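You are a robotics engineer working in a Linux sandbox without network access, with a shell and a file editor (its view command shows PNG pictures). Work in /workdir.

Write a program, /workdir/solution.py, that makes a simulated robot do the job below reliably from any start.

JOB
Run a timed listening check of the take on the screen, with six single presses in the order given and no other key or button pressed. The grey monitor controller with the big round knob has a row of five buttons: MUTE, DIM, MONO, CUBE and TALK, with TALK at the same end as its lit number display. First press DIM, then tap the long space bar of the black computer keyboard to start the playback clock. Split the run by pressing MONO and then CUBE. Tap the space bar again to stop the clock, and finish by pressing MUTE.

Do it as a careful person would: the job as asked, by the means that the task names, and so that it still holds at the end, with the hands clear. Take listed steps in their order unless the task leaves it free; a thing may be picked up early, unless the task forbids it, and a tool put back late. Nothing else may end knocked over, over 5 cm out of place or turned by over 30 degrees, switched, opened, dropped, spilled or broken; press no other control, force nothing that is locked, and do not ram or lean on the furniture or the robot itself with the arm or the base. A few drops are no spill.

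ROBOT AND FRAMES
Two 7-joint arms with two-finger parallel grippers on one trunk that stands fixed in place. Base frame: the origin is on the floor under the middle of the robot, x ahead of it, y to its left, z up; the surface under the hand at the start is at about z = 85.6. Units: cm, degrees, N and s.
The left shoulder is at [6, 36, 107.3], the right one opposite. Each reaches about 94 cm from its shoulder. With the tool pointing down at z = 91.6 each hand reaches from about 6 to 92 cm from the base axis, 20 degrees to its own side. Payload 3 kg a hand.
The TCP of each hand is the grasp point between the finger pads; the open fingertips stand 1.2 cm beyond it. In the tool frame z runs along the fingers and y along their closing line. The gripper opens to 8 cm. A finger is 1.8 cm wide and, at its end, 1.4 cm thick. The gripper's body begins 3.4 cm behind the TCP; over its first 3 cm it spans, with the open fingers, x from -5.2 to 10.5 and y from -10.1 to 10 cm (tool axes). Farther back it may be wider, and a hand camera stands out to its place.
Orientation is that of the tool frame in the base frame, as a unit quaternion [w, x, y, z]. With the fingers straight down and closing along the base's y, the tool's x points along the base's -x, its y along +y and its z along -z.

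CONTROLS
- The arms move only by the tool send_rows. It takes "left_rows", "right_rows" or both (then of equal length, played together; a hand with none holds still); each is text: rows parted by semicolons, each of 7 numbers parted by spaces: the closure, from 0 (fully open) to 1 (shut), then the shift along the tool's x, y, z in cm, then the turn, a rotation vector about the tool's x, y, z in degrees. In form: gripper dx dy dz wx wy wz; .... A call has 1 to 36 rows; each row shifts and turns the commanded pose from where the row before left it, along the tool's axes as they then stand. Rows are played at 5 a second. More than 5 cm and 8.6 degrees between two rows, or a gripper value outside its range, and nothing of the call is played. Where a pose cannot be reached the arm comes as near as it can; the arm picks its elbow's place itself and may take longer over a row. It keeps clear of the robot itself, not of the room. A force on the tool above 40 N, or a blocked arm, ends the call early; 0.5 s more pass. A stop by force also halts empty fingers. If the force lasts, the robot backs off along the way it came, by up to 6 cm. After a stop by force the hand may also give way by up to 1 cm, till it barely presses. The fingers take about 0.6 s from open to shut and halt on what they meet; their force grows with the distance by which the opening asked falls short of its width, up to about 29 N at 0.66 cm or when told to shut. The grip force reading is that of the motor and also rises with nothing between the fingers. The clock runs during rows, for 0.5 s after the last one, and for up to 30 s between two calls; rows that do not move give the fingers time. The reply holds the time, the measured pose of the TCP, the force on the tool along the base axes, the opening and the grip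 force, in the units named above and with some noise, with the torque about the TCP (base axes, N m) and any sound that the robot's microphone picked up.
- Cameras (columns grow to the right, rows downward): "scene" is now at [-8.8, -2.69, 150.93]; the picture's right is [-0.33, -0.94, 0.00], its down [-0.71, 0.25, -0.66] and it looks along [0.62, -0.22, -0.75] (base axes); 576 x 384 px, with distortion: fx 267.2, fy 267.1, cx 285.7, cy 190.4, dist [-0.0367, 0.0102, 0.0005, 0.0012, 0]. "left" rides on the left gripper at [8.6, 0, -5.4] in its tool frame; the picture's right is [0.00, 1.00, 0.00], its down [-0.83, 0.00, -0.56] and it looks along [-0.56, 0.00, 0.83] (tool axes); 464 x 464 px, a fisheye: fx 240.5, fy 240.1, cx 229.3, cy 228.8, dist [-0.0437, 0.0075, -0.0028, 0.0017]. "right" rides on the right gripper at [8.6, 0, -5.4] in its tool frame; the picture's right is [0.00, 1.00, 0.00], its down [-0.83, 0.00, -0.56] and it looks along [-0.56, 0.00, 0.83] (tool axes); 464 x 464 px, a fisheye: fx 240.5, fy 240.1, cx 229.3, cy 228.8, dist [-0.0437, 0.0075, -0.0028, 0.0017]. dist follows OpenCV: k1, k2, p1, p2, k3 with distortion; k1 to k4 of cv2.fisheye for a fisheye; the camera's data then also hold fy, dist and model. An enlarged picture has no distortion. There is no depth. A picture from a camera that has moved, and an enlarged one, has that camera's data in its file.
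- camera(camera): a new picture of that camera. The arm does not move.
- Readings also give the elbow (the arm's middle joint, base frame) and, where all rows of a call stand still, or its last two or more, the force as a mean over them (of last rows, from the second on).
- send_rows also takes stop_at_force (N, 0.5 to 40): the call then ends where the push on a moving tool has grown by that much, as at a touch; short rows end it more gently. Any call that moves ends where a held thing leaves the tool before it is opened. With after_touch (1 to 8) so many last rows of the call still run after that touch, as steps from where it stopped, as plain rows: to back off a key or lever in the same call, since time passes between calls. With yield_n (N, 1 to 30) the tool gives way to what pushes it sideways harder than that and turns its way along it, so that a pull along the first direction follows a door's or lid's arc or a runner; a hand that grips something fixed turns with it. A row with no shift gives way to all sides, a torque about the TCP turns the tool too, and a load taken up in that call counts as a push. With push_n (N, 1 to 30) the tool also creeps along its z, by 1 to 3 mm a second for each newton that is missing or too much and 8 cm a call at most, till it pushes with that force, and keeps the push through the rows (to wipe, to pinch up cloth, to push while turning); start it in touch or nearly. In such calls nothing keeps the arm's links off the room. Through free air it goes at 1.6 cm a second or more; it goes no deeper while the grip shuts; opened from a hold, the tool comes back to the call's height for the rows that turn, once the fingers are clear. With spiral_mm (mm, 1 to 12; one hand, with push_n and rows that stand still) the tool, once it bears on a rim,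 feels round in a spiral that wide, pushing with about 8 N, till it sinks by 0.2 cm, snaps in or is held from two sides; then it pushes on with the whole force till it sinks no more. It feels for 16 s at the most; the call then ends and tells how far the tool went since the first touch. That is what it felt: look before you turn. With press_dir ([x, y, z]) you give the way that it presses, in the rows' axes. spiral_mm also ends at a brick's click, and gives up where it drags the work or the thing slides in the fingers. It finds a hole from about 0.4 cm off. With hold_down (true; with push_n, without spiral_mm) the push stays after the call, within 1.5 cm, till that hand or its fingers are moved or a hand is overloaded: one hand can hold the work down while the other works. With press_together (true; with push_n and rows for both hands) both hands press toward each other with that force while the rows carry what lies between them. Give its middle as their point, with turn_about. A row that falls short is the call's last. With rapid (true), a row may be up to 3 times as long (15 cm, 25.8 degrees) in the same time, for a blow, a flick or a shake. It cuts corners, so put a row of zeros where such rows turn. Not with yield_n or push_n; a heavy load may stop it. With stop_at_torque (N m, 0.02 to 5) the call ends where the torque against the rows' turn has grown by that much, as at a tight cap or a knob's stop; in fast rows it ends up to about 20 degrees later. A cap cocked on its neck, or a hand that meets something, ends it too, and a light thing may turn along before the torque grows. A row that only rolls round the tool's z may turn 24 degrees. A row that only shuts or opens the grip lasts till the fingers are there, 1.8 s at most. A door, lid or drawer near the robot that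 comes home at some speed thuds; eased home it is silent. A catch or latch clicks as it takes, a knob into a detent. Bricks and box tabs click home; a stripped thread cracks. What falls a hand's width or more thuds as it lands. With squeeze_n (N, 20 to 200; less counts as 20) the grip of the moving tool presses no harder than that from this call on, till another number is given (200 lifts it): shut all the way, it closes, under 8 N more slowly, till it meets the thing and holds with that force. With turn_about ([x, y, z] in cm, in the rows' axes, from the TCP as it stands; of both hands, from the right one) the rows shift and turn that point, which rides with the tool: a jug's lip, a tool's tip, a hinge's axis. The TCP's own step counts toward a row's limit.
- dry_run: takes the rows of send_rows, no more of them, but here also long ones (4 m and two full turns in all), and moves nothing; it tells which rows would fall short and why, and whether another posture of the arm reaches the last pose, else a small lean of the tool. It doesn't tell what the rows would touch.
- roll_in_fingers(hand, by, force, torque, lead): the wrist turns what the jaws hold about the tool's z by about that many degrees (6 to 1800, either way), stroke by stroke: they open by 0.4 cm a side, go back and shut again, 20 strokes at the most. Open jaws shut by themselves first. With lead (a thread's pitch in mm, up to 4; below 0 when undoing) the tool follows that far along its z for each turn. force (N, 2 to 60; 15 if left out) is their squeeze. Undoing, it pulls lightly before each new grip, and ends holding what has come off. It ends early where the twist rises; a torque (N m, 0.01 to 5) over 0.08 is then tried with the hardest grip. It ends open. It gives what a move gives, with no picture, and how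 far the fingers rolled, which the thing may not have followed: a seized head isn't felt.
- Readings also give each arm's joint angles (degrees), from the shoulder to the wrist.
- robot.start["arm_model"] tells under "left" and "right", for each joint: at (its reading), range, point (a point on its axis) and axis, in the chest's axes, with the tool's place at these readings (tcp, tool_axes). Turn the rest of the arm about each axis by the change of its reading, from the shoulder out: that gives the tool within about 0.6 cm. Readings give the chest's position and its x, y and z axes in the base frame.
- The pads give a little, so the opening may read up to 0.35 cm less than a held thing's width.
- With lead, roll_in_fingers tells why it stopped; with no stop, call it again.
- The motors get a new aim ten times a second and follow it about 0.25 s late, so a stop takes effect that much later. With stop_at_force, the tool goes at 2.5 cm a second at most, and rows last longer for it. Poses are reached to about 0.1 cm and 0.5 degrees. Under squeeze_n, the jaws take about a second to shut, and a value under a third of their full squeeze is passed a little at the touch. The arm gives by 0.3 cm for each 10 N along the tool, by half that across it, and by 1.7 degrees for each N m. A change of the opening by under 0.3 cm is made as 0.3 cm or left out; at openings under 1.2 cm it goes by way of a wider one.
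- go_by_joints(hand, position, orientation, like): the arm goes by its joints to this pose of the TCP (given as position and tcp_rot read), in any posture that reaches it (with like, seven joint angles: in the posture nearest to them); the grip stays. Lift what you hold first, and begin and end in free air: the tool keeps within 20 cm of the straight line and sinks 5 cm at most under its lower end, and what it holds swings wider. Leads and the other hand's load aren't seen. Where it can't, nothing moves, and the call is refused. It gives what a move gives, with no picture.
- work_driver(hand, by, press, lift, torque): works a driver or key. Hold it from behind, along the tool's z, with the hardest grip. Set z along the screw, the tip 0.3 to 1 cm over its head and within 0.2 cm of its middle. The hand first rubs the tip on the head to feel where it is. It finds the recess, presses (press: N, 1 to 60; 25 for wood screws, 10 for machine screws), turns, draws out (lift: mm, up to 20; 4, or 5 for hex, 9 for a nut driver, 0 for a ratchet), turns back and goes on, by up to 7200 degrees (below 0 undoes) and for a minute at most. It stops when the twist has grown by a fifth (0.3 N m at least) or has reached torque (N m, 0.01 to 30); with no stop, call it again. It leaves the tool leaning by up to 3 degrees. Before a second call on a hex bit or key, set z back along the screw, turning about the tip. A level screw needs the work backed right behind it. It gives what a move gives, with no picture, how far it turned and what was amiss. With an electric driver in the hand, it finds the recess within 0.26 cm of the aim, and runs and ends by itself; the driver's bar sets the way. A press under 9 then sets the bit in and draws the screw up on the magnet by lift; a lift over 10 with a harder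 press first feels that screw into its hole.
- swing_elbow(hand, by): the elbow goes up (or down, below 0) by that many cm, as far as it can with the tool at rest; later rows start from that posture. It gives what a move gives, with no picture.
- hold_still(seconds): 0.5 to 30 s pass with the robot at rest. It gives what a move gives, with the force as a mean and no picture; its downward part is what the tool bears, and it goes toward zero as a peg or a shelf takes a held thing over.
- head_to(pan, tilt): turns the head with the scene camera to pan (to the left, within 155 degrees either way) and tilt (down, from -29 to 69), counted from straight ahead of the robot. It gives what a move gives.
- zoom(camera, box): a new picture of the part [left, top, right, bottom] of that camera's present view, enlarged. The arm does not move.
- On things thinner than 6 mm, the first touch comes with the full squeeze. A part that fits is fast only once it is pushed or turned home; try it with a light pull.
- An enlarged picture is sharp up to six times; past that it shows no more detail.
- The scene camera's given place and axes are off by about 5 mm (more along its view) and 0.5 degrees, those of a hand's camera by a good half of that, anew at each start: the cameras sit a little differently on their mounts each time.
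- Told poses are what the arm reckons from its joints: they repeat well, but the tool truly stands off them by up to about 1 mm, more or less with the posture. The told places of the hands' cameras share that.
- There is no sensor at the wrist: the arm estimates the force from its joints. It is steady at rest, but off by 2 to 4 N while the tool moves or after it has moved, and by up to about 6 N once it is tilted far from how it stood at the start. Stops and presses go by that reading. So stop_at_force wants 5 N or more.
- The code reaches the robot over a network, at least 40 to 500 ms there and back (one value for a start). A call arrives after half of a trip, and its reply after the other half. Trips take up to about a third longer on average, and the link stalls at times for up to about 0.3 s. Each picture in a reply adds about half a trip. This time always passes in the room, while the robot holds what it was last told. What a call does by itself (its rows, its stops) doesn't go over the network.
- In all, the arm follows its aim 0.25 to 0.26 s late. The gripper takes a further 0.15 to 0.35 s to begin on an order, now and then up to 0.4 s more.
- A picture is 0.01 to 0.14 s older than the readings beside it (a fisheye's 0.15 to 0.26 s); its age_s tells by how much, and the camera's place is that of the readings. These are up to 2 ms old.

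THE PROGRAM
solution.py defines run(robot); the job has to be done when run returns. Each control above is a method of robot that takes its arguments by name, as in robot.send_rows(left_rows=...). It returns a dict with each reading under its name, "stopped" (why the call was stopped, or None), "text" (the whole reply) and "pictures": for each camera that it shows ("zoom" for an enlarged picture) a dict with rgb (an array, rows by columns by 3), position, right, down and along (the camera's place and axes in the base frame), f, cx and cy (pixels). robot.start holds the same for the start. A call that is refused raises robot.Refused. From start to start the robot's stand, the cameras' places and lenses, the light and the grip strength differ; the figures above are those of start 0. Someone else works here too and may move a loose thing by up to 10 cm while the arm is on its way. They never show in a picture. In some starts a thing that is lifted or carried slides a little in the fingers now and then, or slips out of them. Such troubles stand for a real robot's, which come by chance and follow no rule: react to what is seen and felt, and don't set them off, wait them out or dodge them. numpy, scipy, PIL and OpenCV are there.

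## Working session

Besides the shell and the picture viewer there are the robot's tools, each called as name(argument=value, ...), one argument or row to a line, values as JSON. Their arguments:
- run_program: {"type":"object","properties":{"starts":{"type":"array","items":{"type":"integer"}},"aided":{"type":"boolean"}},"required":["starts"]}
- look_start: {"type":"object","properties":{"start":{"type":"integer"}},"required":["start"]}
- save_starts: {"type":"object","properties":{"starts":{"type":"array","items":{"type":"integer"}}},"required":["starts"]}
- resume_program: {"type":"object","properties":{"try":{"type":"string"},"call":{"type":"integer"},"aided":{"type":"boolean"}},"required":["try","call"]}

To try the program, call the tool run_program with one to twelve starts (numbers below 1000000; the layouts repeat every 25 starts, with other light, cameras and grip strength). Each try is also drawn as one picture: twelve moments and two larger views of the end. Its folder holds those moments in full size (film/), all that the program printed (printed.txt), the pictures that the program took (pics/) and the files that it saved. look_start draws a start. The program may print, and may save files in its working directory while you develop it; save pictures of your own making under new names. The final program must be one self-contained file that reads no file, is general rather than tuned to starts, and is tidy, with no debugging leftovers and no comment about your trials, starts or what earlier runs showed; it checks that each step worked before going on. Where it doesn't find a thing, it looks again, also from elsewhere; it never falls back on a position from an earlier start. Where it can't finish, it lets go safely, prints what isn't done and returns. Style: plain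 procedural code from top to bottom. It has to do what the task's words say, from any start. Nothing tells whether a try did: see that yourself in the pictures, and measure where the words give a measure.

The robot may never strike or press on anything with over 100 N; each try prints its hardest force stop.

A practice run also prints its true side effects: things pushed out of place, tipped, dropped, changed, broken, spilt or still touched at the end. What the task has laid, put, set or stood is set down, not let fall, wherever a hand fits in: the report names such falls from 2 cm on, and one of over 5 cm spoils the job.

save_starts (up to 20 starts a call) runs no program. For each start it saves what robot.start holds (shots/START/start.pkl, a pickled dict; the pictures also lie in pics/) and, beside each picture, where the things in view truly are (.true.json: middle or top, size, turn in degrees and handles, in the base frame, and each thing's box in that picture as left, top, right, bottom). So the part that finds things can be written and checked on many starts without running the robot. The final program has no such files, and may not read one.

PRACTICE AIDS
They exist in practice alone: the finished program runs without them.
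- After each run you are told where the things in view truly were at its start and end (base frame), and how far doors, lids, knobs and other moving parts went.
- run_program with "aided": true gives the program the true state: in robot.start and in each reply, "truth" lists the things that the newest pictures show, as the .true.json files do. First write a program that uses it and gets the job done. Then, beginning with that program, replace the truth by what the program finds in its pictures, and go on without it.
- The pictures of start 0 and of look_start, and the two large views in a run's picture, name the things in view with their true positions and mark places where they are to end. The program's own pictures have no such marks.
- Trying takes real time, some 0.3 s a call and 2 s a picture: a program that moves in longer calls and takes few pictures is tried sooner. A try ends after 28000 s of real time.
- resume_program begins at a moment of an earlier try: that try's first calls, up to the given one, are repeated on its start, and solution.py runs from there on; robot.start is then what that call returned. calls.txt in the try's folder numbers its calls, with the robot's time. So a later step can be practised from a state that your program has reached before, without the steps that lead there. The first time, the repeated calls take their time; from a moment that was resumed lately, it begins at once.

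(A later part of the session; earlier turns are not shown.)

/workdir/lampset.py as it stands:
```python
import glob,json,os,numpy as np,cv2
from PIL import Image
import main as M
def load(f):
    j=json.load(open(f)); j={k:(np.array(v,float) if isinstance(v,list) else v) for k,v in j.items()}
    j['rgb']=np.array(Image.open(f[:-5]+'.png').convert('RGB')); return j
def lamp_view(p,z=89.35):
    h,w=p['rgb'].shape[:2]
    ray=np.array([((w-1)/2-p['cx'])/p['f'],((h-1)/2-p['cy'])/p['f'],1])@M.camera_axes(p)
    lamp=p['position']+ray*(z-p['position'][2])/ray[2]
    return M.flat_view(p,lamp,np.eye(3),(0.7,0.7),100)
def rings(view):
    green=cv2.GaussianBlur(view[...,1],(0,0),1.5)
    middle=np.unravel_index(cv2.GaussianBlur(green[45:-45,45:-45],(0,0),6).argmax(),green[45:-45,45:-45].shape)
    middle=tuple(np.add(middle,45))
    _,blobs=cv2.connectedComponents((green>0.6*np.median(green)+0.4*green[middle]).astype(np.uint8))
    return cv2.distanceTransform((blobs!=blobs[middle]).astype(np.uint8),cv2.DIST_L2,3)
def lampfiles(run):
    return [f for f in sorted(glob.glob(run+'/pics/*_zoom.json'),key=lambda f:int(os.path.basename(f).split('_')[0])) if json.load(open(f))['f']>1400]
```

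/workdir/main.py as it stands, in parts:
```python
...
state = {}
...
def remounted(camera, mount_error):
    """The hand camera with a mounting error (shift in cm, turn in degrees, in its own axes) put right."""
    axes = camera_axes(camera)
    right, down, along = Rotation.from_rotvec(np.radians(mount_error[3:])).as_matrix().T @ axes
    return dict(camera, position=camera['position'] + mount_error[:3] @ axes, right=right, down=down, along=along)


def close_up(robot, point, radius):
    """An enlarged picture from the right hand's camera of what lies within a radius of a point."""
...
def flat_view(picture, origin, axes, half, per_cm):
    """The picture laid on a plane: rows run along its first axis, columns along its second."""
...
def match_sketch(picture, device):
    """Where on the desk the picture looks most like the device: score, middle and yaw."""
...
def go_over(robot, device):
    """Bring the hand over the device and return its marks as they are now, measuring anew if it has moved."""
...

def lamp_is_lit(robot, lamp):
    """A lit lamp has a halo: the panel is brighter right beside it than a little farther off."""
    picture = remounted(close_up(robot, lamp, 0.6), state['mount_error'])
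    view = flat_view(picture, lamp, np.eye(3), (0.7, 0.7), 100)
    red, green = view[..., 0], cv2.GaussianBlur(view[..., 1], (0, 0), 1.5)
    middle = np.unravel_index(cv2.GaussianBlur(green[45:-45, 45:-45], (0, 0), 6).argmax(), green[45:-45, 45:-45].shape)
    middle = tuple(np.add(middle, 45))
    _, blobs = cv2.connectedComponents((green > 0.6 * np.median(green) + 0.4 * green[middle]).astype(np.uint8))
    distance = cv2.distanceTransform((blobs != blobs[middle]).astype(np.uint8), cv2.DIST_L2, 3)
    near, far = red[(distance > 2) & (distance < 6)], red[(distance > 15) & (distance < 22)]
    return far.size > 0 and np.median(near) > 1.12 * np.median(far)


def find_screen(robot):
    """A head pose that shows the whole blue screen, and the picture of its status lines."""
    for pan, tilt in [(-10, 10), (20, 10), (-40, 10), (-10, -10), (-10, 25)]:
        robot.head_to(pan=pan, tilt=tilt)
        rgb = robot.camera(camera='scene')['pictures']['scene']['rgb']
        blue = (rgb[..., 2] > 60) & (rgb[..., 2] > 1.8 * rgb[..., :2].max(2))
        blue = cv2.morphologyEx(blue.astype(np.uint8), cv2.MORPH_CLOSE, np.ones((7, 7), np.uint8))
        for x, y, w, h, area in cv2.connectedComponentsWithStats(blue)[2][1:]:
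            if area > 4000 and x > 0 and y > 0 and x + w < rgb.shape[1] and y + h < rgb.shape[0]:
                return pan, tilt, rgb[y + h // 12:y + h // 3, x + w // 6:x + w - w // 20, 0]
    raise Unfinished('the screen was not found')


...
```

```bash
cd /workdir && cp main.py main_v4.py && python - <<'E'
s=open('main.py').read()
old=s[s.index('def lamp_is_lit'):s.index('def find_screen')]
new='''def lamp_is_lit(robot, lamp):
    """A lit lamp has an amber halo: the panel is warmer in colour right beside it than a little farther off."""
    picture = remounted(close_up(robot, lamp, 0.6), state['mount_error'])
    view = flat_view(picture, lamp, np.eye(3), (0.7, 0.7), 100)
    warmth = np.log((view[..., 0] + 10) / (view[..., 2] + 10))
    green = cv2.GaussianBlur(view[..., 1], (0, 0), 1.5)
    inner = cv2.GaussianBlur(green[45:-45, 45:-45], (0, 0), 6)
    middle = tuple(np.add(np.unravel_index(inner.argmax(), inner.shape), 45))
    _, blobs = cv2.connectedComponents((green > 0.6 * np.median(green) + 0.4 * green[middle]).astype(np.uint8))
    distance = cv2.distanceTransform((blobs != blobs[middle]).astype(np.uint8), cv2.DIST_L2, 3)
    near, far = warmth[(distance > 2) & (distance < 6)], warmth[(distance > 15) & (distance < 22)]
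    return far.size > 0 and np.median(near) - np.median(far) > 0.07


'''
open('main.py','w').write(s.replace(old,new))
E
diff main_v4.py main.py; cat > an12.py <<'E'
from lampset import *
import sys
def files(run,kind): return sorted(glob.glob(run+'/pics/*_%s.json'%kind),key=lambda f:int(os.path.basename(f).split('_')[0]))
for run in sorted(sum((glob.glob(a) for a in sys.argv[1:]),[])):
    sc=[load(f) for f in files(run,'scene')][1:]
    desk=[p for p in sc if p['along'][2]<-0.5]; scr=[p for p in sc if p['along'][2]>-0.5]
    d=[round(float(M.match_sketch(p,dev)[0]),2) for p,dev in zip(desk,(M.CONTROLLER,M.KEYBOARD))]
    rgb=scr[0]['rgb']
    blue = (rgb[..., 2] > 60) & (rgb[..., 2] > 1.8 * rgb[..., :2].max(2))
    blue = cv2.morphologyEx(blue.astype(np.uint8), cv2.MORPH_CLOSE, np.ones((7, 7), np.uint8))
    st=cv2.connectedComponentsWithStats(blue)[2][1:]; st=st[np.argsort(-st[:,4])]
    x,y,w,h,a=st[0]
    t=rgb[y + h // 12:y + h // 3, x + w // 6:x + w - w // 20, 0]
    s=[round(float(cv2.matchTemplate(p['rgb'][...,0],t,cv2.TM_CCOEFF_NORMED).max()),2) for p in scr[1:]]
    print(run[5:].ljust(15),'desk',len(desk),d,'screen area',a,(st[1,4] if len(st)>1 else 0),(int(w),int(h)),s)
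E
python an12.py 'runs/04[056]_*' 'runs/019_*'
```

```text
345c345
<     """A lit lamp has a halo: the panel is brighter right beside it than a little farther off."""
---
>     """A lit lamp has an amber halo: the panel is warmer in colour right beside it than a little farther off."""
348,350c348,351
<     red, green = view[..., 0], cv2.GaussianBlur(view[..., 1], (0, 0), 1.5)
<     middle = np.unravel_index(cv2.GaussianBlur(green[45:-45, 45:-45], (0, 0), 6).argmax(), green[45:-45, 45:-45].shape)
<     middle = tuple(np.add(middle, 45))
---
>     warmth = np.log((view[..., 0] + 10) / (view[..., 2] + 10))
>     green = cv2.GaussianBlur(view[..., 1], (0, 0), 1.5)
>     inner = cv2.GaussianBlur(green[45:-45, 45:-45], (0, 0), 6)
>     middle = tuple(np.add(np.unravel_index(inner.argmax(), inner.shape), 45))
353,354c354,355
<     near, far = red[(distance > 2) & (distance < 6)], red[(distance > 15) & (distance < 22)]
<     return far.size > 0 and np.median(near) > 1.12 * np.median(far)
---
>     near, far = warmth[(distance > 2) & (distance < 6)], warmth[(distance > 15) & (distance < 22)]
>     return far.size > 0 and np.median(near) - np.median(far) > 0.07
019_start14     desk 2 [0.74, 0.8] screen area 21425 0 (210, 124) [1.0, 0.34, 0.35, 1.0]
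019_start15     desk 2 [0.72, 0.78] screen area 15721 0 (181, 104) [1.0, 0.43, 0.43, 1.0]
019_start16     desk 2 [0.74, 0.79] screen area 14919 0 (176, 101) [1.0, 0.36, 0.37, 1.0]
019_start17     desk 2 [0.71, 0.76] screen area 21897 0 (213, 125) [1.0, 0.35, 0.37, 1.0]
019_start18     desk 2 [0.74, 0.8] screen area 17016 0 (186, 108) [1.0, 0.39, 0.39, 1.0]
019_start19     desk 2 [0.73, 0.8] screen area 26190 0 (233, 137) [1.0, 0.35, 0.36, 1.0]
019_start20     desk 2 [0.74, 0.8] screen area 25121 0 (230, 134) [1.0, 0.33, 0.34, 1.0]
019_start21     desk 2 [0.73, 0.82] screen area 14067 0 (170, 97) [1.0, 0.37, 0.37, 1.0]
019_start22     desk 2 [0.74, 0.8] screen area 24657 0 (231, 132) [1.0, 0.38, 0.4, 1.0]
019_start23     desk 3 [0.74, 0.82] screen area 19562 0 (204, 117) [1.0, 0.42, 0.43, 1.0]
040_start0      desk 3 [0.73, 0.8] screen area 19393 0 (196, 117) [1.0, 0.4, 0.41, 1.0]
040_start7      desk 2 [0.71, 0.78] screen area 15686 0 (183, 105) [1.0, 0.44, 0.44, 1.0]
045_start0      desk 2 [0.73, 0.79] screen area 19269 0 (196, 117) [1.0, 0.4, 0.4, 1.0]
045_start1      desk 2 [0.72, 0.78] screen area 12286 6 (160, 93) [1.0, 0.35, 0.36, 1.0]
045_start8      desk 2 [0.74, 0.79] screen area 16334 0 (186, 107) [1.0, 0.42, 0.42, 1.0]
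046_start101    desk 2 [0.72, 0.74] screen area 23165 0 (220, 127) [1.0, 0.37, 0.38, 1.0]
046_start1090   desk 2 [0.72, 0.75] screen area 12527 130 (160, 92) [1.0, 0.35, 0.39, 1.0]
046_start2118   desk 2 [0.72, 0.8] screen area 23261 0 (225, 130) [1.0, 0.42, 0.43, 1.0]
046_start212    desk 2 [0.74, 0.81] screen area 17824 0 (187, 112) [1.0, 0.36, 0.36, 1.0]
046_start3224   desk 2 [0.74, 0.77] screen area 16409 0 (184, 106) [1.0, 0.43, 0.43, 1.0]
046_start323    desk 2 [0.74, 0.81] screen area 19081 0 (198, 114) [1.0, 0.35, 0.36, 1.0]
046_start434    desk 2 [0.72, 0.78] screen area 16809 0 (186, 108) [1.0, 0.43, 0.43, 1.0]
046_start545    desk 2 [0.73, 0.81] screen area 20042 0 (207, 119) [1.0, 0.38, 0.39, 1.0]
046_start656    desk 2 [0.73, 0.8] screen area 17110 0 (191, 111) [1.0, 0.46, 0.46, 1.0]
046_start767    desk 2 [0.71, 0.75] screen area 21481 0 (212, 122) [1.0, 0.41, 0.41, 1.0]
046_start878    desk 2 [0.73, 0.79] screen area 18605 1 (195, 113) [1.0, 0.43, 0.43, 1.0]
046_start989    desk 2 [0.73, 0.78] screen area 22141 0 (221, 127) [1.0, 0.44, 0.45, 1.0]
```

```bash
cd /workdir && cat > an13.py <<'E'
from lampset import *
import sys
def files(run,kind): return sorted(glob.glob(run+'/pics/*_%s.json'%kind),key=lambda f:int(os.path.basename(f).split('_')[0]))
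ds,tri,fl,fb=M.display_side,M.triangulate,M.find_lamps,M.find_bar_ends
for run in sorted(sum((glob.glob(a) for a in sys.argv[1:]),[])):
    Z=iter([load(f) for f in files(run,'zoom') if json.load(open(f))['f']<=1400]); S=iter([p for p in [load(f) for f in files(run,'scene')][1:] if p['along'][2]<-0.5])
    class R:
        def head_to(s,**k): pass
        def camera(s,**k): return {'pictures':{'scene':next(S)}}
    log={'seen':''}
    M.move=M.park=lambda *a,**k:None
    M.close_up=lambda *a:next(Z)
    def d(*a): log['side']=round(float(ds(*a)),1); return log['side']
    def t(*a): r=tri(*a); log['last']=(round(float(abs(r[1]).max()),3),round(float(r[0][:,2].mean()),2)); return r
    def w(f):
        def g(v): r=f(v); log['seen']+='x' if r is None else '.'; return r
        return g
    M.display_side,M.triangulate,M.find_lamps,M.find_bar_ends=d,t,w(fl),w(fb)
    M.state.clear(); M.state.update(mount_error=np.zeros(6))
    out=[];pos={}
    for n in M.PRESSES:
        dev=M.CONTROLLER if n in M.BUTTONS else M.KEYBOARD
        new=dev['name'] not in M.state
        try: m=M.go_over(R(),dev)
        except StopIteration: out.append('END'); break
        if new: out.append(log['last'])
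        pos.setdefault(dev['name'],[]).append(round(float(np.linalg.norm(m.mean(0)-M.state[dev['name']].mean(0))),2))
        if run.endswith('046_start212') and n=='MONO': next(Z)
    print(run[5:].ljust(15),log['seen'],'side',log['side'],out,list(pos.values()))
E
python an13.py 'runs/046_*'
```

```text
046_start101    .............. side -24.5 [(0.023, 89.53), (0.024, 87.63)] [[0.02, 0.03, 0.0, 0.02], [0.04, 0.03]]
046_start1090   .............. side -36.7 [(0.019, 89.5), (0.015, 87.54)] [[0.01, 0.03, 0.01, 0.02], [0.03, 0.02]]
046_start2118   .............. side -28.5 [(0.026, 89.6), (0.039, 87.59)] [[0.06, 0.05, 0.06, 0.04], [0.13, 0.16]]
046_start212    .............. side -36.4 [(0.06, 89.52), (0.075, 87.42)] [[0.03, 0.03, 0.07, 0.06], [0.08, 0.08]]
046_start3224   .............. side -31.6 [(0.042, 89.56), (0.026, 87.51)] [[0.01, 0.01, 0.06, 0.04], [0.11, 0.13]]
046_start323    .............. side -36.7 [(0.015, 89.59), (0.023, 87.54)] [[0.02, 0.02, 0.03, 0.03], [0.03, 0.03]]
046_start434    .............. side -36.0 [(0.037, 89.5), (0.026, 87.49)] [[0.04, 0.04, 0.02, 0.05], [0.03, 0.07]]
046_start545    .............. side -34.6 [(0.028, 89.52), (0.056, 87.52)] [[0.02, 0.02, 0.01, 0.04], [0.03, 0.02]]
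046_start656    .............. side -30.7 [(0.029, 89.58), (0.023, 87.55)] [[0.03, 0.01, 0.05, 0.05], [0.03, 0.03]]
046_start767    .............. side -33.0 [(0.023, 89.56), (0.037, 87.5)] [[0.04, 0.03, 0.04, 0.04], [0.12, 0.16]]
046_start878    .............. side -28.0 [(0.03, 89.43), (0.036, 87.44)] [[0.02, 0.03, 0.03, 0.04], [0.08, 0.08]]
046_start989    .............. side -29.6 [(0.014, 89.55), (0.015, 87.58)] [[0.03, 0.0, 0.03, 0.0], [0.03, 0.06]]
```

```bash
cd /workdir && cp main.py solution.py && python -c "import solution"
```

```text
(no output)
```

run_program(
  starts=[4000,5102,6204,7305,8407,9508,10610,11711,12813,13916,15019,16122],
)

```text
start 4000: the program ran to its end; ended at 102 s after 90 calls; force stops 0; side effects: none; picture: runs/047_start4000/film.png
truly, at the start (base frame, cm): dim button middle [36.7, 6.3, 89.4], slid to -0.0 (shut 0.0, open 0.2); Space key middle [53.7, -24.0, 87.3], slid to -0.0 (shut 0.0, open 0.3); mono button middle [36.7, 3.9, 89.4], slid to -0.0 (shut 0.0, open 0.2); cube button middle [36.7, 1.5, 89.4], slid to -0.0 (shut 0.0, open 0.2); mute button middle [36.7, 8.7, 89.4], slid to -0.0 (shut 0.0, open 0.2); power sequencer valve button middle [75.2, 22.7, 108.8], slid to -0.0 (shut 0.0, open 0.2); power sequencer rack button middle [75.2, 24.8, 108.8], slid to -0.0 (shut 0.0, open 0.2); power sequencer amp button middle [75.2, 20.6, 108.8], slid to -0.0 (shut 0.0, open 0.2); power sequencer desk button middle [75.2, 26.9, 108.8], slid to -0.0 (shut 0.0, open 0.2); power sequencer main button middle [75.2, 29.0, 108.8], slid to -0.0 (shut 0.0, open 0.2); audio interface pad button middle [75.2, 27.9, 105.7], slid to -0.0 (shut 0.0, open 0.2); audio interface tone button middle [75.2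, 29.6, 105.7], slid to -0.0 (shut 0.0, open 0.2); audio interface meter button middle [75.2, 27.9, 103.8], slid to -0.0 (shut 0.0, open 0.2); audio interface gain knob middle [74.5, 32.4, 105.0], turned to 0.0 degrees (shut -135.0, open 135.0); audio interface link button middle [75.2, 29.6, 103.8], slid to -0.0 (shut 0.0, open 0.2); upper preamp trim knob middle [74.5, 29.0, 100.3], turned to 0.0 degrees (shut -135.0, open 135.0)
truly, at the end (base frame, cm): dim button middle [36.7, 6.3, 89.4], slid to -0.0 (shut 0.0, open 0.2); Space key middle [53.7, -24.0, 87.3], slid to -0.0 (shut 0.0, open 0.3); mono button middle [36.7, 3.9, 89.4], slid to -0.0 (shut 0.0, open 0.2); cube button middle [36.7, 1.5, 89.4], slid to -0.0 (shut 0.0, open 0.2); mute button middle [36.7, 8.7, 89.4], slid to -0.0 (shut 0.0, open 0.2); main volume knob middle [42.8, 4.3, 91.2], turned to -68.0 degrees (shut -135.0, open 135.0); talk button middle [36.7, -0.9, 89.4], slid to -0.0 (shut 0.0, open 0.2); monitor controller middle [42.1, 3.9, 88.5], turned -90.0 degrees; pick tin middle [42.5, 19.5, 86.7], turned -90.0 degrees; guitar pick middle [39.0, 46.7, 85.7], turned 10.0 degrees; front valve middle [60.5, 44.3, 94.7], turned -90.0 degrees; spare valve middle [51.3, 32.7, 91.7], turned -86.0 degrees; valve stand middle [51.5, 30.0, 87.0], turned -86.0 degrees; Ctrl key middle [53.4, -12.3, 87.3], slid to -0.0 (shut 0.0, open 0.3); valve amplifier middle [65.0, 47.1, 92.1], turned -90.0 degrees; rear valve middle [68.5, 44.3, 94.7], turned -90.0 degrees
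truly, parts that move: dim button slides from 0 (shut) to 2 (open) mm: -0 at the start, -0 to 2 on the way, -0 at the end; Space key slides from 0 (shut) to 3 (open) mm: -0 at the start, -0 to 3 on the way, -0 at the end; mono button slides from 0 (shut) to 2 (open) mm: -0 at the start, -0 to 2 on the way, -0 at the end; cube button slides from 0 (shut) to 2 (open) mm: -0 at the start, -0 to 2 on the way, -0 at the end; mute button slides from 0 (shut) to 2 (open) mm: -0 at the start, -0 to 2 on the way, -0 at the end; power sequencer valve button slides from 0 (shut) to 2 (open) mm: -0 at the start, -0 to -0 on the way, -0 at the end; power sequencer rack button slides from 0 (shut) to 2 (open) mm: -0 at the start, -0 to -0 on the way, -0 at the end; power sequencer amp button slides from 0 (shut) to 2 (open) mm: -0 at the start, -0 to -0 on the way, -0 at the end
Pressed in order: DIM, space bar, MONO, CUBE, space bar, MUTE.

start 5102: the program ran to its end; ended at 135 s after 90 calls; force stops 0; side effects: none; picture: runs/047_start5102/film.png
truly, at the start (base frame, cm): dim button middle [36.7, 11.3, 89.4], slid to -0.0 (shut 0.0, open 0.2); Space key middle [53.7, -19.0, 87.3], slid to -0.0 (shut 0.0, open 0.3); mono button middle [36.7, 8.9, 89.4], slid to -0.0 (shut 0.0, open 0.2); cube button middle [36.7, 6.5, 89.4], slid to -0.0 (shut 0.0, open 0.2); mute button middle [36.7, 13.7, 89.4], slid to -0.0 (shut 0.0, open 0.2); power sequencer valve button middle [75.2, 27.8, 108.8], slid to -0.0 (shut 0.0, open 0.2); power sequencer rack button middle [75.2, 29.9, 108.8], slid to -0.0 (shut 0.0, open 0.2); power sequencer amp button middle [75.2, 25.7, 108.8], slid to -0.0 (shut 0.0, open 0.2); power sequencer desk button middle [75.2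, 32.0, 108.8], slid to -0.0 (shut 0.0, open 0.2); power sequencer main button middle [75.2, 34.1, 108.8], slid to -0.0 (shut 0.0, open 0.2); audio interface pad button middle [75.2, 33.0, 105.7], slid to -0.0 (shut 0.0, open 0.2); audio interface tone button middle [75.2, 34.7, 105.7], slid to -0.0 (shut 0.0, open 0.2); audio interface meter button middle [75.2, 33.0, 103.8], slid to -0.0 (shut 0.0, open 0.2); audio interface link button middle [75.2, 34.7, 103.8], slid to -0.0 (shut 0.0, open 0.2); audio interface gain knob middle [74.5, 37.4, 105.0], turned to 0.0 degrees (shut -135.0, open 135.0); upper equaliser low knob middle [74.5, -22.7, 109.4], turned to 0.0 degrees (shut -135.0, open 135.0)
truly, at the end (base frame, cm): dim button middle [36.7, 11.3, 89.4], slid to -0.0 (shut 0.0, open 0.2); Space key middle [53.7, -19.0, 87.3], slid to -0.0 (shut 0.0, open 0.3); mono button middle [36.7, 8.9, 89.4], slid to -0.0 (shut 0.0, open 0.2); cube button middle [36.7, 6.5, 89.4], slid to -0.0 (shut 0.0, open 0.2); mute button middle [36.7, 13.7, 89.4], slid to -0.0 (shut 0.0, open 0.2); main volume knob middle [42.8, 9.3, 91.2], turned to -68.0 degrees (shut -135.0, open 135.0); talk button middle [36.7, 4.1, 89.4], slid to -0.0 (shut 0.0, open 0.2); monitor controller middle [42.1, 8.9, 88.5], turned -90.0 degrees; pick tin middle [42.5, 24.5, 86.7], turned -90.0 degrees; spare valve middle [51.3, 37.7, 91.7], turned -86.0 degrees; guitar pick middle [39.0, 51.7, 85.7], turned 10.0 degrees; front valve middle [60.5, 49.3, 94.7], turned -90.0 degrees; valve stand middle [51.5, 35.0, 87.0], turned -86.0 degrees; Ctrl key middle [53.4, -7.2, 87.3], slid to -0.0 (shut 0.0, open 0.3); valve amplifier volume knob middle [62.5, 44.7, 88.4], turned to -135.0 degrees (shut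 -135.0, open 135.0); valve amplifier middle [65.0, 52.1, 92.1], turned -90.0 degrees
truly, parts that move: dim button slides from 0 (shut) to 2 (open) mm: -0 at the start, -0 to 1.5 on the way, -0 at the end; Space key slides from 0 (shut) to 3 (open) mm: -0 at the start, -0 to 2.8 on the way, -0 at the end; mono button slides from 0 (shut) to 2 (open) mm: -0 at the start, -0 to 2 on the way, -0 at the end; cube button slides from 0 (shut) to 2 (open) mm: -0 at the start, -0 to 2 on the way, -0 at the end; mute button slides from 0 (shut) to 2 (open) mm: -0 at the start, -0 to 2 on the way, -0 at the end; power sequencer valve button slides from 0 (shut) to 2 (open) mm: -0 at the start, -0 to -0 on the way, -0 at the end; power sequencer rack button slides from 0 (shut) to 2 (open) mm: -0 at the start, -0 to -0 on the way, -0 at the end; power sequencer amp button slides from 0 (shut) to 2 (open) mm: -0 at the start, -0 to -0 on the way, -0 at the end
Pressed in order: DIM, space bar, MONO, CUBE, space bar, MUTE.

start 6204: the program ran to its end; ended at 116 s after 90 calls; force stops 0; side effects: none; picture: runs/047_start6204/film.png
truly, at the start (base frame, cm): dim button middle [41.7, 11.3, 89.4], slid to -0.0 (shut 0.0, open 0.2); Space key middle [58.7, -19.0, 87.3], slid to -0.0 (shut 0.0, open 0.3); mono button middle [41.7, 8.9, 89.4], slid to -0.0 (shut 0.0, open 0.2); cube button middle [41.7, 6.5, 89.4], slid to -0.0 (shut 0.0, open 0.2); mute button middle [41.7, 13.7, 89.4], slid to -0.0 (shut 0.0, open 0.2); upper equaliser input knob middle [79.5, -10.5, 109.4], turned to 0.0 degrees (shut -135.0, open 135.0); upper equaliser gain knob middle [79.5, -18.7, 109.5], turned to -68.0 degrees (shut -135.0, open 135.0); upper equaliser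 line button middle [80.2, -13.5, 108.8], slid to -0.0 (shut 0.0, open 0.2); lower equaliser input knob middle [79.5, -10.5, 105.2], turned to -68.0 degrees (shut -135.0, open 135.0); Alt key middle [58.5, -12.0, 87.3], slid to -0.0 (shut 0.0, open 0.3); Fn key middle [58.4, -9.6, 87.3], slid to -0.0 (shut 0.0, open 0.3); lower equaliser gain knob middle [79.5, -18.7, 105.1], turned to 0.0 degrees (shut -135.0, open 135.0); Z key middle [60.4, -11.2, 87.3], slid to -0.0 (shut 0.0, open 0.3); upper equaliser low knob middle [79.5, -22.7, 109.4], turned to 0.0 degrees (shut -135.0, open 135.0); X key middle [60.4, -13.1, 87.3], slid to -0.0 (shut 0.0, open 0.3); Ctrl key middle [58.4, -7.3, 87.3], slid to -0.0 (shut 0.0, open 0.3)
truly, at the end (base frame, cm): dim button middle [41.7, 11.3, 89.4], slid to -0.0 (shut 0.0, open 0.2); Space key middle [58.7, -19.0, 87.3], slid to -0.0 (shut 0.0, open 0.3); mono button middle [41.7, 8.9, 89.4], slid to -0.0 (shut 0.0, open 0.2); cube button middle [41.7, 6.5, 89.4], slid to -0.0 (shut 0.0, open 0.2); mute button middle [41.7, 13.7, 89.4], slid to -0.0 (shut 0.0, open 0.2); main volume knob middle [47.9, 9.3, 91.2], turned to -68.0 degrees (shut -135.0, open 135.0); talk button middle [41.7, 4.1, 89.4], slid to -0.0 (shut 0.0, open 0.2); monitor controller middle [47.1, 8.9, 88.5], turned -90.0 degrees; pick tin middle [47.5, 24.5, 86.7], turned -90.0 degrees; guitar pick middle [44.0, 51.7, 85.7], turned 10.0 degrees; spare valve middle [56.3, 37.7, 91.7], turned -86.0 degrees; valve stand middle [56.5, 35.0, 87.0], turned -86.0 degrees; front valve middle [65.5, 49.3, 94.7], turned -90.0 degrees; Ctrl key middle [58.4, -7.3, 87.3], slid to -0.0 (shut 0.0, open 0.3); Fn key middle [58.4, -9.6, 87.3], slid to -0.0 (shut 0.0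, open 0.3); Shift key middle [60.3, -8.1, 87.3], slid to -0.0 (shut 0.0, open 0.3)
truly, parts that move: dim button slides from 0 (shut) to 2 (open) mm: -0 at the start, -0 to 1.4 on the way, -0 at the end; Space key slides from 0 (shut) to 3 (open) mm: -0 at the start, -0 to 2.3 on the way, -0 at the end; mono button slides from 0 (shut) to 2 (open) mm: -0 at the start, -0 to 1.6 on the way, -0 at the end; cube button slides from 0 (shut) to 2 (open) mm: -0 at the start, -0 to 1.8 on the way, -0 at the end; mute button slides from 0 (shut) to 2 (open) mm: -0 at the start, -0 to 2 on the way, -0 at the end; upper equaliser input knob turns from -135 (shut) to 135 (open) degrees: 0 at the start, 0 to 0 on the way, 0 at the end; upper equaliser gain knob turns from -135 (shut) to 135 (open) degrees: -68 at the start, -68 to -68 on the way, -68 at the end; upper equaliser line button slides from 0 (shut) to 2 (open) mm: -0 at the start, -0 to -0 on the way, -0 at the end
Pressed in order: DIM, space bar, MONO, CUBE, space bar, MUTE.

start 7305: the program ran to its end; ended at 117 s after 90 calls; force stops 0; side effects: none; picture: runs/047_start7305/film.png
truly, at the start (base frame, cm): dim button middle [36.7, 11.3, 89.4], slid to -0.0 (shut 0.0, open 0.2); Space key middle [53.7, -19.0, 87.3], slid to -0.0 (shut 0.0, open 0.3); mono button middle [36.7, 8.9, 89.4], slid to -0.0 (shut 0.0, open 0.2); cube button middle [36.7, 6.5, 89.4], slid to -0.0 (shut 0.0, open 0.2); mute button middle [36.7, 13.7, 89.4], slid to -0.0 (shut 0.0, open 0.2); spare valve middle [51.3, 37.7, 91.7], turned -86.0 degrees; B key middle [55.6, -18.7, 87.3], slid to -0.0 (shut 0.0, open 0.3); N key middle [55.6, -20.6, 87.3], slid to -0.0 (shut 0.0, open 0.3); V key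 middle [55.5, -16.8, 87.3], slid to -0.0 (shut 0.0, open 0.3); M key middle [55.7, -22.5, 87.3], slid to -0.0 (shut 0.0, open 0.3); C key middle [55.5, -15.0, 87.3], slid to -0.0 (shut 0.0, open 0.3); upper equaliser gain knob middle [74.5, -18.7, 109.5], turned to -68.0 degrees (shut -135.0, open 135.0); comma key middle [55.7, -24.4, 87.3], slid to -0.0 (shut 0.0, open 0.3); H key middle [57.5, -19.6, 87.3], slid to -0.0 (shut 0.0, open 0.3); right Alt key middle [53.9, -26.1, 87.3], slid to -0.0 (shut 0.0, open 0.3); G key middle [57.4, -17.7, 87.3], slid to -0.0 (shut 0.0, open 0.3)
truly, at the end (base frame, cm): dim button middle [36.7, 11.3, 89.4], slid to -0.0 (shut 0.0, open 0.2); Space key middle [53.7, -19.0, 87.3], slid to -0.0 (shut 0.0, open 0.3); mono button middle [36.7, 8.9, 89.4], slid to -0.0 (shut 0.0, open 0.2); cube button middle [36.7, 6.5, 89.4], slid to -0.0 (shut 0.0, open 0.2); mute button middle [36.7, 13.7, 89.4], slid to -0.0 (shut 0.0, open 0.2); main volume knob middle [42.9, 9.3, 91.2], turned to -68.0 degrees (shut -135.0, open 135.0); talk button middle [36.7, 4.1, 89.4], slid to -0.0 (shut 0.0, open 0.2); monitor controller middle [42.1, 8.9, 88.5], turned -90.0 degrees; pick tin middle [42.5, 24.5, 86.7], turned -90.0 degrees; spare valve middle [51.3, 37.7, 91.7], turned -86.0 degrees; guitar pick middle [39.0, 51.7, 85.7], turned 10.0 degrees; front valve middle [60.5, 49.3, 94.7], turned -90.0 degrees; valve stand middle [51.5, 35.0, 87.0], turned -86.0 degrees; Ctrl key middle [53.4, -7.3, 87.3], slid to -0.0 (shut 0.0, open 0.3); valve amplifier volume knob middle [62.5, 44.7, 88.4], turned to -135.0 degrees (shut -135.0, open 135.0); valve amplifier middle [65.0, 52.1, 92.1], turned -90.0 degrees
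truly, parts that move: dim button slides from 0 (shut) to 2 (open) mm: -0 at the start, -0 to 1.8 on the way, -0 at the end; Space key slides from 0 (shut) to 3 (open) mm: -0 at the start, -0 to 2.3 on the way, -0 at the end; mono button slides from 0 (shut) to 2 (open) mm: -0 at the start, -0 to 1.9 on the way, -0 at the end; cube button slides from 0 (shut) to 2 (open) mm: -0 at the start, -0 to 2 on the way, -0 at the end; mute button slides from 0 (shut) to 2 (open) mm: -0 at the start, -0 to 2 on the way, -0 at the end; B key slides from 0 (shut) to 3 (open) mm: -0 at the start, -0 to -0 on the way, -0 at the end; N key slides from 0 (shut) to 3 (open) mm: -0 at the start, -0 to -0 on the way, -0 at the end; V key slides from 0 (shut) to 3 (open) mm: -0 at the start, -0 to -0 on the way, -0 at the end
Pressed in order: DIM, space bar, MONO, CUBE, space bar, MUTE.

start 8407: the program ran to its end; ended at 124 s after 90 calls; force stops 0; side effects: none; picture: runs/047_start8407/film.png
truly, at the start (base frame, cm): dim button middle [41.7, 11.3, 89.4], slid to -0.0 (shut 0.0, open 0.2); Space key middle [58.7, -19.0, 87.3], slid to -0.0 (shut 0.0, open 0.3); mono button middle [41.7, 8.9, 89.4], slid to -0.0 (shut 0.0, open 0.2); cube button middle [41.7, 6.5, 89.4], slid to -0.0 (shut 0.0, open 0.2); mute button middle [41.7, 13.7, 89.4], slid to -0.0 (shut 0.0, open 0.2); upper equaliser low knob middle [79.5, -22.7, 109.4], turned to 0.0 degrees (shut -135.0, open 135.0); lower equaliser mid knob middle [79.5, -26.7, 105.1], turned to 0.0 degrees (shut -135.0, open 135.0); lower equaliser low knob middle [79.5, -22.7, 105.1], turned to 68.0 degrees (shut -135.0, open 135.0); upper equaliser gain knob middle [79.5, -18.7, 109.5], turned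 to -68.0 degrees (shut -135.0, open 135.0); lower equaliser high knob middle [79.5, -30.7, 105.2], turned to -68.0 degrees (shut -135.0, open 135.0); lower equaliser gain knob middle [79.5, -18.7, 105.1], turned to 0.0 degrees (shut -135.0, open 135.0); compressor link button middle [80.2, -23.8, 100.6], slid to -0.0 (shut 0.0, open 0.2); left compressor output knob middle [79.5, -19.8, 100.6], turned to 40.0 degrees (shut -135.0, open 135.0); right compressor attack knob middle [79.5, -30.5, 100.6], turned to 40.0 degrees (shut -135.0, open 135.0); lower equaliser cut knob middle [79.5, -34.5, 105.1], turned to 0.0 degrees (shut -135.0, open 135.0); spare valve middle [56.3, 37.7, 91.7], turned -86.0 degrees
truly, at the end (base frame, cm): dim button middle [41.7, 11.3, 89.4], slid to -0.0 (shut 0.0, open 0.2); Space key middle [58.7, -19.0, 87.3], slid to -0.0 (shut 0.0, open 0.3); mono button middle [41.7, 8.9, 89.4], slid to -0.0 (shut 0.0, open 0.2); cube button middle [41.7, 6.5, 89.4], slid to -0.0 (shut 0.0, open 0.2); mute button middle [41.7, 13.7, 89.4], slid to -0.0 (shut 0.0, open 0.2); main volume knob middle [47.9, 9.3, 91.2], turned to -68.0 degrees (shut -135.0, open 135.0); talk button middle [41.7, 4.1, 89.4], slid to -0.0 (shut 0.0, open 0.2); monitor controller middle [47.1, 8.9, 88.5], turned -90.0 degrees; pick tin middle [47.5, 24.5, 86.7], turned -90.0 degrees; guitar pick middle [44.0, 51.7, 85.7], turned 10.0 degrees; spare valve middle [56.3, 37.7, 91.7], turned -86.0 degrees; valve stand middle [56.5, 35.0, 87.0], turned -86.0 degrees; front valve middle [65.5, 49.3, 94.7], turned -90.0 degrees; Ctrl key middle [58.4, -7.3, 87.3], slid to -0.0 (shut 0.0, open 0.3); Fn key middle [58.4, -9.6, 87.3], slid to -0.0 (shut 0.0, open 0.3); Shift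 key middle [60.3, -8.1, 87.3], slid to -0.0 (shut 0.0, open 0.3)
truly, parts that move: dim button slides from 0 (shut) to 2 (open) mm: -0 at the start, -0 to 1.7 on the way, -0 at the end; Space key slides from 0 (shut) to 3 (open) mm: -0 at the start, -0 to 2.5 on the way, -0 at the end; mono button slides from 0 (shut) to 2 (open) mm: -0 at the start, -0 to 1.6 on the way, -0 at the end; cube button slides from 0 (shut) to 2 (open) mm: -0 at the start, -0 to 1.7 on the way, -0 at the end; mute button slides from 0 (shut) to 2 (open) mm: -0 at the start, -0 to 2 on the way, -0 at the end; upper equaliser low knob turns from -135 (shut) to 135 (open) degrees: 0 at the start, 0 to 0 on the way, 0 at the end; lower equaliser mid knob turns from -135 (shut) to 135 (open) degrees: 0 at the start, 0 to 0 on the way, 0 at the end; lower equaliser low knob turns from -135 (shut) to 135 (open) degrees: 68 at the start, 68 to 68 on the way, 68 at the end
Pressed in order: DIM, space bar, MONO, CUBE, space bar, MUTE.

start 9508: the program ran to its end; ended at 126 s after 90 calls; force stops 0; side effects: none; picture: runs/047_start9508/film.png
truly, at the start (base frame, cm): dim button middle [36.7, 11.3, 89.4], slid to -0.0 (shut 0.0, open 0.2); Space key middle [53.7, -19.0, 87.3], slid to -0.0 (shut 0.0, open 0.3); mono button middle [36.7, 8.9, 89.4], slid to -0.0 (shut 0.0, open 0.2); cube button middle [36.7, 6.5, 89.4], slid to -0.0 (shut 0.0, open 0.2); mute button middle [36.7, 13.7, 89.4], slid to -0.0 (shut 0.0, open 0.2); upper equaliser gain knob middle [74.5, -18.7, 109.5], turned to -68.0 degrees (shut -135.0, open 135.0); upper equaliser input knob middle [74.5, -10.5, 109.4], turned to 0.0 degrees (shut -135.0, open 135.0); upper equaliser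 phase button middle [75.2, -15.2, 108.8], slid to -0.0 (shut 0.0, open 0.2); upper equaliser line button middle [75.2, -13.5, 108.8], slid to -0.0 (shut 0.0, open 0.2); lower equaliser gain knob middle [74.5, -18.7, 105.1], turned to 0.0 degrees (shut -135.0, open 135.0); lower equaliser input knob middle [74.5, -10.5, 105.2], turned to -68.0 degrees (shut -135.0, open 135.0); lower equaliser phase button middle [75.2, -15.2, 104.6], slid to -0.0 (shut 0.0, open 0.2); lower equaliser line button middle [75.2, -13.5, 104.6], slid to -0.0 (shut 0.0, open 0.2); upper equaliser low knob middle [74.5, -22.7, 109.4], turned to 0.0 degrees (shut -135.0, open 135.0); lower equaliser low knob middle [74.5, -22.7, 105.1], turned to 68.0 degrees (shut -135.0, open 135.0); left compressor release knob middle [74.5, -15.1, 100.7], turned to -68.0 degrees (shut -135.0, open 135.0)
truly, at the end (base frame, cm): dim button middle [36.7, 11.3, 89.4], slid to -0.0 (shut 0.0, open 0.2); Space key middle [53.7, -19.0, 87.3], slid to -0.0 (shut 0.0, open 0.3); mono button middle [36.7, 8.9, 89.4], slid to -0.0 (shut 0.0, open 0.2); cube button middle [36.7, 6.5, 89.4], slid to -0.0 (shut 0.0, open 0.2); mute button middle [36.7, 13.7, 89.4], slid to -0.0 (shut 0.0, open 0.2); main volume knob middle [42.9, 9.3, 91.2], turned to -68.0 degrees (shut -135.0, open 135.0); talk button middle [36.7, 4.1, 89.4], slid to -0.0 (shut 0.0, open 0.2); monitor controller middle [42.1, 8.9, 88.5], turned -90.0 degrees; pick tin middle [42.5, 24.5, 86.7], turned -90.0 degrees; spare valve middle [51.3, 37.7, 91.7], turned -86.0 degrees; guitar pick middle [39.0, 51.7, 85.7], turned 10.0 degrees; front valve middle [60.5, 49.3, 94.7], turned -90.0 degrees; valve stand middle [51.5, 35.0, 87.0], turned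 -86.0 degrees; Ctrl key middle [53.4, -7.3, 87.3], slid to -0.0 (shut 0.0, open 0.3); valve amplifier volume knob middle [62.5, 44.7, 88.4], turned to -135.0 degrees (shut -135.0, open 135.0); valve amplifier middle [65.0, 52.1, 92.1], turned -90.0 degrees
truly, parts that move: dim button slides from 0 (shut) to 2 (open) mm: -0 at the start, -0 to 2 on the way, -0 at the end; Space key slides from 0 (shut) to 3 (open) mm: -0 at the start, -0 to 2.8 on the way, -0 at the end; mono button slides from 0 (shut) to 2 (open) mm: -0 at the start, -0 to 2 on the way, -0 at the end; cube button slides from 0 (shut) to 2 (open) mm: -0 at the start, -0 to 1.8 on the way, -0 at the end; mute button slides from 0 (shut) to 2 (open) mm: -0 at the start, -0 to 1.8 on the way, -0 at the end; upper equaliser gain knob turns from -135 (shut) to 135 (open) degrees: -68 at the start, -68 to -68 on the way, -68 at the end; upper equaliser input knob turns from -135 (shut) to 135 (open) degrees: 0 at the start, 0 to 0 on the way, 0 at the end; upper equaliser phase button slides from 0 (shut) to 2 (open) mm: -0 at the start, -0 to -0 on the way, -0 at the end
Pressed in order: DIM, space bar, MONO, CUBE, space bar, MUTE.

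start 10610: the program ran to its end; ended at 111 s after 90 calls; force stops 0; side effects: none; picture: runs/047_start10610/film.png
truly, at the start (base frame, cm): dim button middle [41.7, 11.3, 89.4], slid to -0.0 (shut 0.0, open 0.2); Space key middle [58.7, -19.0, 87.3], slid to -0.0 (shut 0.0, open 0.3); mono button middle [41.7, 8.9, 89.4], slid to -0.0 (shut 0.0, open 0.2); cube button middle [41.7, 6.5, 89.4], slid to -0.0 (shut 0.0, open 0.2); mute button middle [41.7, 13.7, 89.4], slid to -0.0 (shut 0.0, open 0.2); upper equaliser mid knob middle [79.5, -26.7, 109.4], turned to 0.0 degrees (shut -135.0, open 135.0); upper equaliser low knob middle [79.5, -22.7, 109.4], turned to 0.0 degrees (shut -135.0, open 135.0); upper equaliser high knob middle [79.5, -30.7, 109.4], turned to 0.0 degrees (shut -135.0, open 135.0); upper equaliser gain knob middle [79.5, -18.7, 109.5], turned to -68.0 degrees (shut -135.0, open 135.0); lower equaliser mid knob middle [79.5, -26.7, 105.1], turned to 0.0 degrees (shut -135.0, open 135.0); lower equaliser low knob middle [79.5, -22.7, 105.1], turned to 68.0 degrees (shut -135.0, open 135.0); upper equaliser cut knob middle [79.5, -34.5, 109.5], turned to -68.0 degrees (shut -135.0, open 135.0); lower equaliser high knob middle [79.5, -30.7, 105.2], turned to -68.0 degrees (shut -135.0, open 135.0); lower equaliser gain knob middle [79.5, -18.7, 105.1], turned to 0.0 degrees (shut -135.0, open 135.0); lower equaliser cut knob middle [79.5, -34.5, 105.1], turned to 0.0 degrees (shut -135.0, open 135.0); upper equaliser phase button middle [80.2, -15.2, 108.8], slid to -0.0 (shut 0.0, open 0.2)
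truly, at the end (base frame, cm): dim button middle [41.7, 11.3, 89.4], slid to -0.0 (shut 0.0, open 0.2); Space key middle [58.7, -19.0, 87.3], slid to -0.0 (shut 0.0, open 0.3); mono button middle [41.7, 8.9, 89.4], slid to -0.0 (shut 0.0, open 0.2); cube button middle [41.7, 6.5, 89.4], slid to -0.0 (shut 0.0, open 0.2); mute button middle [41.7, 13.7, 89.4], slid to -0.0 (shut 0.0, open 0.2); main volume knob middle [47.9, 9.3, 91.2], turned to -68.0 degrees (shut -135.0, open 135.0); talk button middle [41.7, 4.1, 89.4], slid to -0.0 (shut 0.0, open 0.2); monitor controller middle [47.1, 8.9, 88.5], turned -90.0 degrees; pick tin middle [47.5, 24.5, 86.7], turned -90.0 degrees; guitar pick middle [44.0, 51.7, 85.7], turned 10.0 degrees; spare valve middle [56.3, 37.7, 91.7], turned -86.0 degrees; valve stand middle [56.5, 35.0, 87.0], turned -86.0 degrees; front valve middle [65.5, 49.3, 94.7], turned -90.0 degrees; Ctrl key middle [58.4, -7.3, 87.3], slid to -0.0 (shut 0.0, open 0.3); Fn key middle [58.4, -9.6, 87.3], slid to -0.0 (shut 0.0, open 0.3); Shift key middle [60.3, -8.1, 87.3], slid to -0.0 (shut 0.0, open 0.3)
truly, parts that move: dim button slides from 0 (shut) to 2 (open) mm: -0 at the start, -0 to 2 on the way, -0 at the end; Space key slides from 0 (shut) to 3 (open) mm: -0 at the start, -0 to 2.4 on the way, -0 at the end; mono button slides from 0 (shut) to 2 (open) mm: -0 at the start, -0 to 1.3 on the way, -0 at the end; cube button slides from 0 (shut) to 2 (open) mm: -0 at the start, -0 to 1.9 on the way, -0 at the end; mute button slides from 0 (shut) to 2 (open) mm: -0 at the start, -0 to 1.6 on the way, -0 at the end; upper equaliser mid knob turns from -135 (shut) to 135 (open) degrees: 0 at the start, 0 to 0 on the way, 0 at the end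; upper equaliser low knob turns from -135 (shut) to 135 (open) degrees: 0 at the start, 0 to 0 on the way, 0 at the end; upper equaliser high knob turns from -135 (shut) to 135 (open) degrees: 0 at the start, 0 to 0 on the way, 0 at the end
Pressed in order: DIM, space bar, MONO, CUBE, space bar, MUTE.

start 11711: the program ran to its end; ended at 102 s after 90 calls; force stops 0; side effects: none; picture: runs/047_start11711/film.png
truly, at the start (base frame, cm): dim button middle [36.7, 11.3, 89.4], slid to -0.0 (shut 0.0, open 0.2); Space key middle [53.7, -19.0, 87.3], slid to -0.0 (shut 0.0, open 0.3); mono button middle [36.7, 8.9, 89.4], slid to -0.0 (shut 0.0, open 0.2); cube button middle [36.7, 6.5, 89.4], slid to -0.0 (shut 0.0, open 0.2); mute button middle [36.7, 13.7, 89.4], slid to -0.0 (shut 0.0, open 0.2); lower equaliser input knob middle [74.5, -10.5, 105.2], turned to -68.0 degrees (shut -135.0, open 135.0); spare valve middle [51.3, 37.7, 91.7], turned -86.0 degrees; lower equaliser gain knob middle [74.5, -18.7, 105.1], turned to 0.0 degrees (shut -135.0, open 135.0); lower equaliser line button middle [75.2, -13.5, 104.6], slid to -0.0 (shut 0.0, open 0.2); lower equaliser phase button middle [75.2, -15.2, 104.6], slid to -0.0 (shut 0.0, open 0.2); upper equaliser low knob middle [74.5, -22.7, 109.4], turned to 0.0 degrees (shut -135.0, open 135.0); left compressor ratio knob middle [74.5, -10.7, 100.6], turned to -135.0 degrees (shut -135.0, open 135.0); left compressor release knob middle [74.5, -15.1, 100.7], turned to -68.0 degrees (shut -135.0, open 135.0); pick tin middle [42.5, 24.5, 86.7], turned -90.0 degrees; Alt key middle [53.5, -12.0, 87.3], slid to -0.0 (shut 0.0, open 0.3); lower equaliser low knob middle [74.5, -22.7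, 105.1], turned to 68.0 degrees (shut -135.0, open 135.0)
truly, at the end (base frame, cm): dim button middle [36.7, 11.3, 89.4], slid to -0.0 (shut 0.0, open 0.2); Space key middle [53.7, -19.0, 87.3], slid to -0.0 (shut 0.0, open 0.3); mono button middle [36.7, 8.9, 89.4], slid to -0.0 (shut 0.0, open 0.2); cube button middle [36.7, 6.5, 89.4], slid to -0.0 (shut 0.0, open 0.2); mute button middle [36.7, 13.7, 89.4], slid to -0.0 (shut 0.0, open 0.2); main volume knob middle [42.9, 9.3, 91.2], turned to -68.0 degrees (shut -135.0, open 135.0); talk button middle [36.7, 4.1, 89.4], slid to -0.0 (shut 0.0, open 0.2); monitor controller middle [42.1, 8.9, 88.5], turned -90.0 degrees; pick tin middle [42.5, 24.5, 86.7], turned -90.0 degrees; spare valve middle [51.3, 37.7, 91.7], turned -86.0 degrees; guitar pick middle [39.0, 51.7, 85.7], turned 10.0 degrees; front valve middle [60.5, 49.3, 94.7], turned -90.0 degrees; valve stand middle [51.5, 35.0, 87.0], turned -86.0 degrees; Ctrl key middle [53.4, -7.3, 87.3], slid to -0.0 (shut 0.0, open 0.3); valve amplifier volume knob middle [62.5, 44.7, 88.4], turned to -135.0 degrees (shut -135.0, open 135.0); valve amplifier middle [65.0, 52.1, 92.1], turned -90.0 degrees
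truly, parts that move: dim button slides from 0 (shut) to 2 (open) mm: -0 at the start, -0 to 1.8 on the way, -0 at the end; Space key slides from 0 (shut) to 3 (open) mm: -0 at the start, -0 to 2.8 on the way, -0 at the end; mono button slides from 0 (shut) to 2 (open) mm: -0 at the start, -0 to 1.8 on the way, -0 at the end; cube button slides from 0 (shut) to 2 (open) mm: -0 at the start, -0 to 2 on the way, -0 at the end; mute button slides from 0 (shut) to 2 (open) mm: -0 at the start, -0 to 2 on the way, -0 at the end; lower equaliser input knob turns from -135 (shut) to 135 (open) degrees: -68 at the start, -68 to -68 on the way, -68 at the end; lower equaliser gain knob turns from -135 (shut) to 135 (open) degrees: 0 at the start, 0 to 0 on the way, 0 at the end; lower equaliser line button slides from 0 (shut) to 2 (open) mm: -0 at the start, -0 to -0 on the way, -0 at the end
Pressed in order: DIM, space bar, MONO, CUBE, space bar, MUTE.

start 12813: the program ran to its end; ended at 101 s after 90 calls; force stops 0; side effects: none; picture: runs/047_start12813/film.png
truly, at the start (base frame, cm): dim button middle [41.7, 11.3, 89.4], slid to -0.0 (shut 0.0, open 0.2); Space key middle [58.7, -19.0, 87.3], slid to -0.0 (shut 0.0, open 0.3); mono button middle [41.7, 8.9, 89.4], slid to -0.0 (shut 0.0, open 0.2); cube button middle [41.7, 6.5, 89.4], slid to -0.0 (shut 0.0, open 0.2); mute button middle [41.7, 13.7, 89.4], slid to -0.0 (shut 0.0, open 0.2); upper equaliser low knob middle [79.5, -22.7, 109.4], turned to 0.0 degrees (shut -135.0, open 135.0); upper equaliser mid knob middle [79.5, -26.7, 109.4], turned to 0.0 degrees (shut -135.0, open 135.0); upper equaliser gain knob middle [79.5, -18.7, 109.5], turned to -68.0 degrees (shut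 -135.0, open 135.0); lower equaliser low knob middle [79.5, -22.7, 105.1], turned to 68.0 degrees (shut -135.0, open 135.0); upper equaliser high knob middle [79.5, -30.7, 109.4], turned to 0.0 degrees (shut -135.0, open 135.0); lower equaliser mid knob middle [79.5, -26.7, 105.1], turned to 0.0 degrees (shut -135.0, open 135.0); lower equaliser gain knob middle [79.5, -18.7, 105.1], turned to 0.0 degrees (shut -135.0, open 135.0); power sequencer main button middle [80.2, 34.0, 108.8], slid to -0.0 (shut 0.0, open 0.2); power sequencer desk button middle [80.2, 31.9, 108.8], slid to -0.0 (shut 0.0, open 0.2); upper equaliser phase button middle [80.2, -15.2, 108.8], slid to -0.0 (shut 0.0, open 0.2); power sequencer rack button middle [80.2, 29.8, 108.8], slid to -0.0 (shut 0.0, open 0.2)
truly, at the end (base frame, cm): dim button middle [41.7, 11.3, 89.4], slid to -0.0 (shut 0.0, open 0.2); Space key middle [58.7, -19.0, 87.3], slid to -0.0 (shut 0.0, open 0.3); mono button middle [41.7, 8.9, 89.4], slid to -0.0 (shut 0.0, open 0.2); cube button middle [41.7, 6.5, 89.4], slid to -0.0 (shut 0.0, open 0.2); mute button middle [41.7, 13.7, 89.4], slid to -0.0 (shut 0.0, open 0.2); main volume knob middle [47.9, 9.3, 91.2], turned to -68.0 degrees (shut -135.0, open 135.0); talk button middle [41.7, 4.1, 89.4], slid to -0.0 (shut 0.0, open 0.2); monitor controller middle [47.1, 8.9, 88.5], turned -90.0 degrees; pick tin middle [47.5, 24.5, 86.7], turned -90.0 degrees; guitar pick middle [44.0, 51.7, 85.7], turned 10.0 degrees; spare valve middle [56.3, 37.7, 91.7], turned -86.0 degrees; valve stand middle [56.5, 35.0, 87.0], turned -86.0 degrees; front valve middle [65.5, 49.3, 94.7], turned -90.0 degrees; Ctrl key middle [58.4, -7.3, 87.3], slid to -0.0 (shut 0.0, open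 0.3); Fn key middle [58.4, -9.6, 87.3], slid to -0.0 (shut 0.0, open 0.3); Shift key middle [60.3, -8.1, 87.3], slid to -0.0 (shut 0.0, open 0.3)
truly, parts that move: dim button slides from 0 (shut) to 2 (open) mm: -0 at the start, -0 to 1.3 on the way, -0 at the end; Space key slides from 0 (shut) to 3 (open) mm: -0 at the start, -0 to 3 on the way, -0 at the end; mono button slides from 0 (shut) to 2 (open) mm: -0 at the start, -0 to 1.7 on the way, -0 at the end; cube button slides from 0 (shut) to 2 (open) mm: -0 at the start, -0 to 1.2 on the way, -0 at the end; mute button slides from 0 (shut) to 2 (open) mm: -0 at the start, -0 to 1.6 on the way, -0 at the end; upper equaliser low knob turns from -135 (shut) to 135 (open) degrees: 0 at the start, 0 to 0 on the way, 0 at the end; upper equaliser mid knob turns from -135 (shut) to 135 (open) degrees: 0 at the start, 0 to 0 on the way, 0 at the end; upper equaliser gain knob turns from -135 (shut) to 135 (open) degrees: -68 at the start, -68 to -68 on the way, -68 at the end
Pressed in order: DIM, space bar, MONO, CUBE, space bar, MUTE.

start 13916: the program ran to its end; ended at 115 s after 90 calls; force stops 0; side effects: none; picture: runs/047_start13916/film.png
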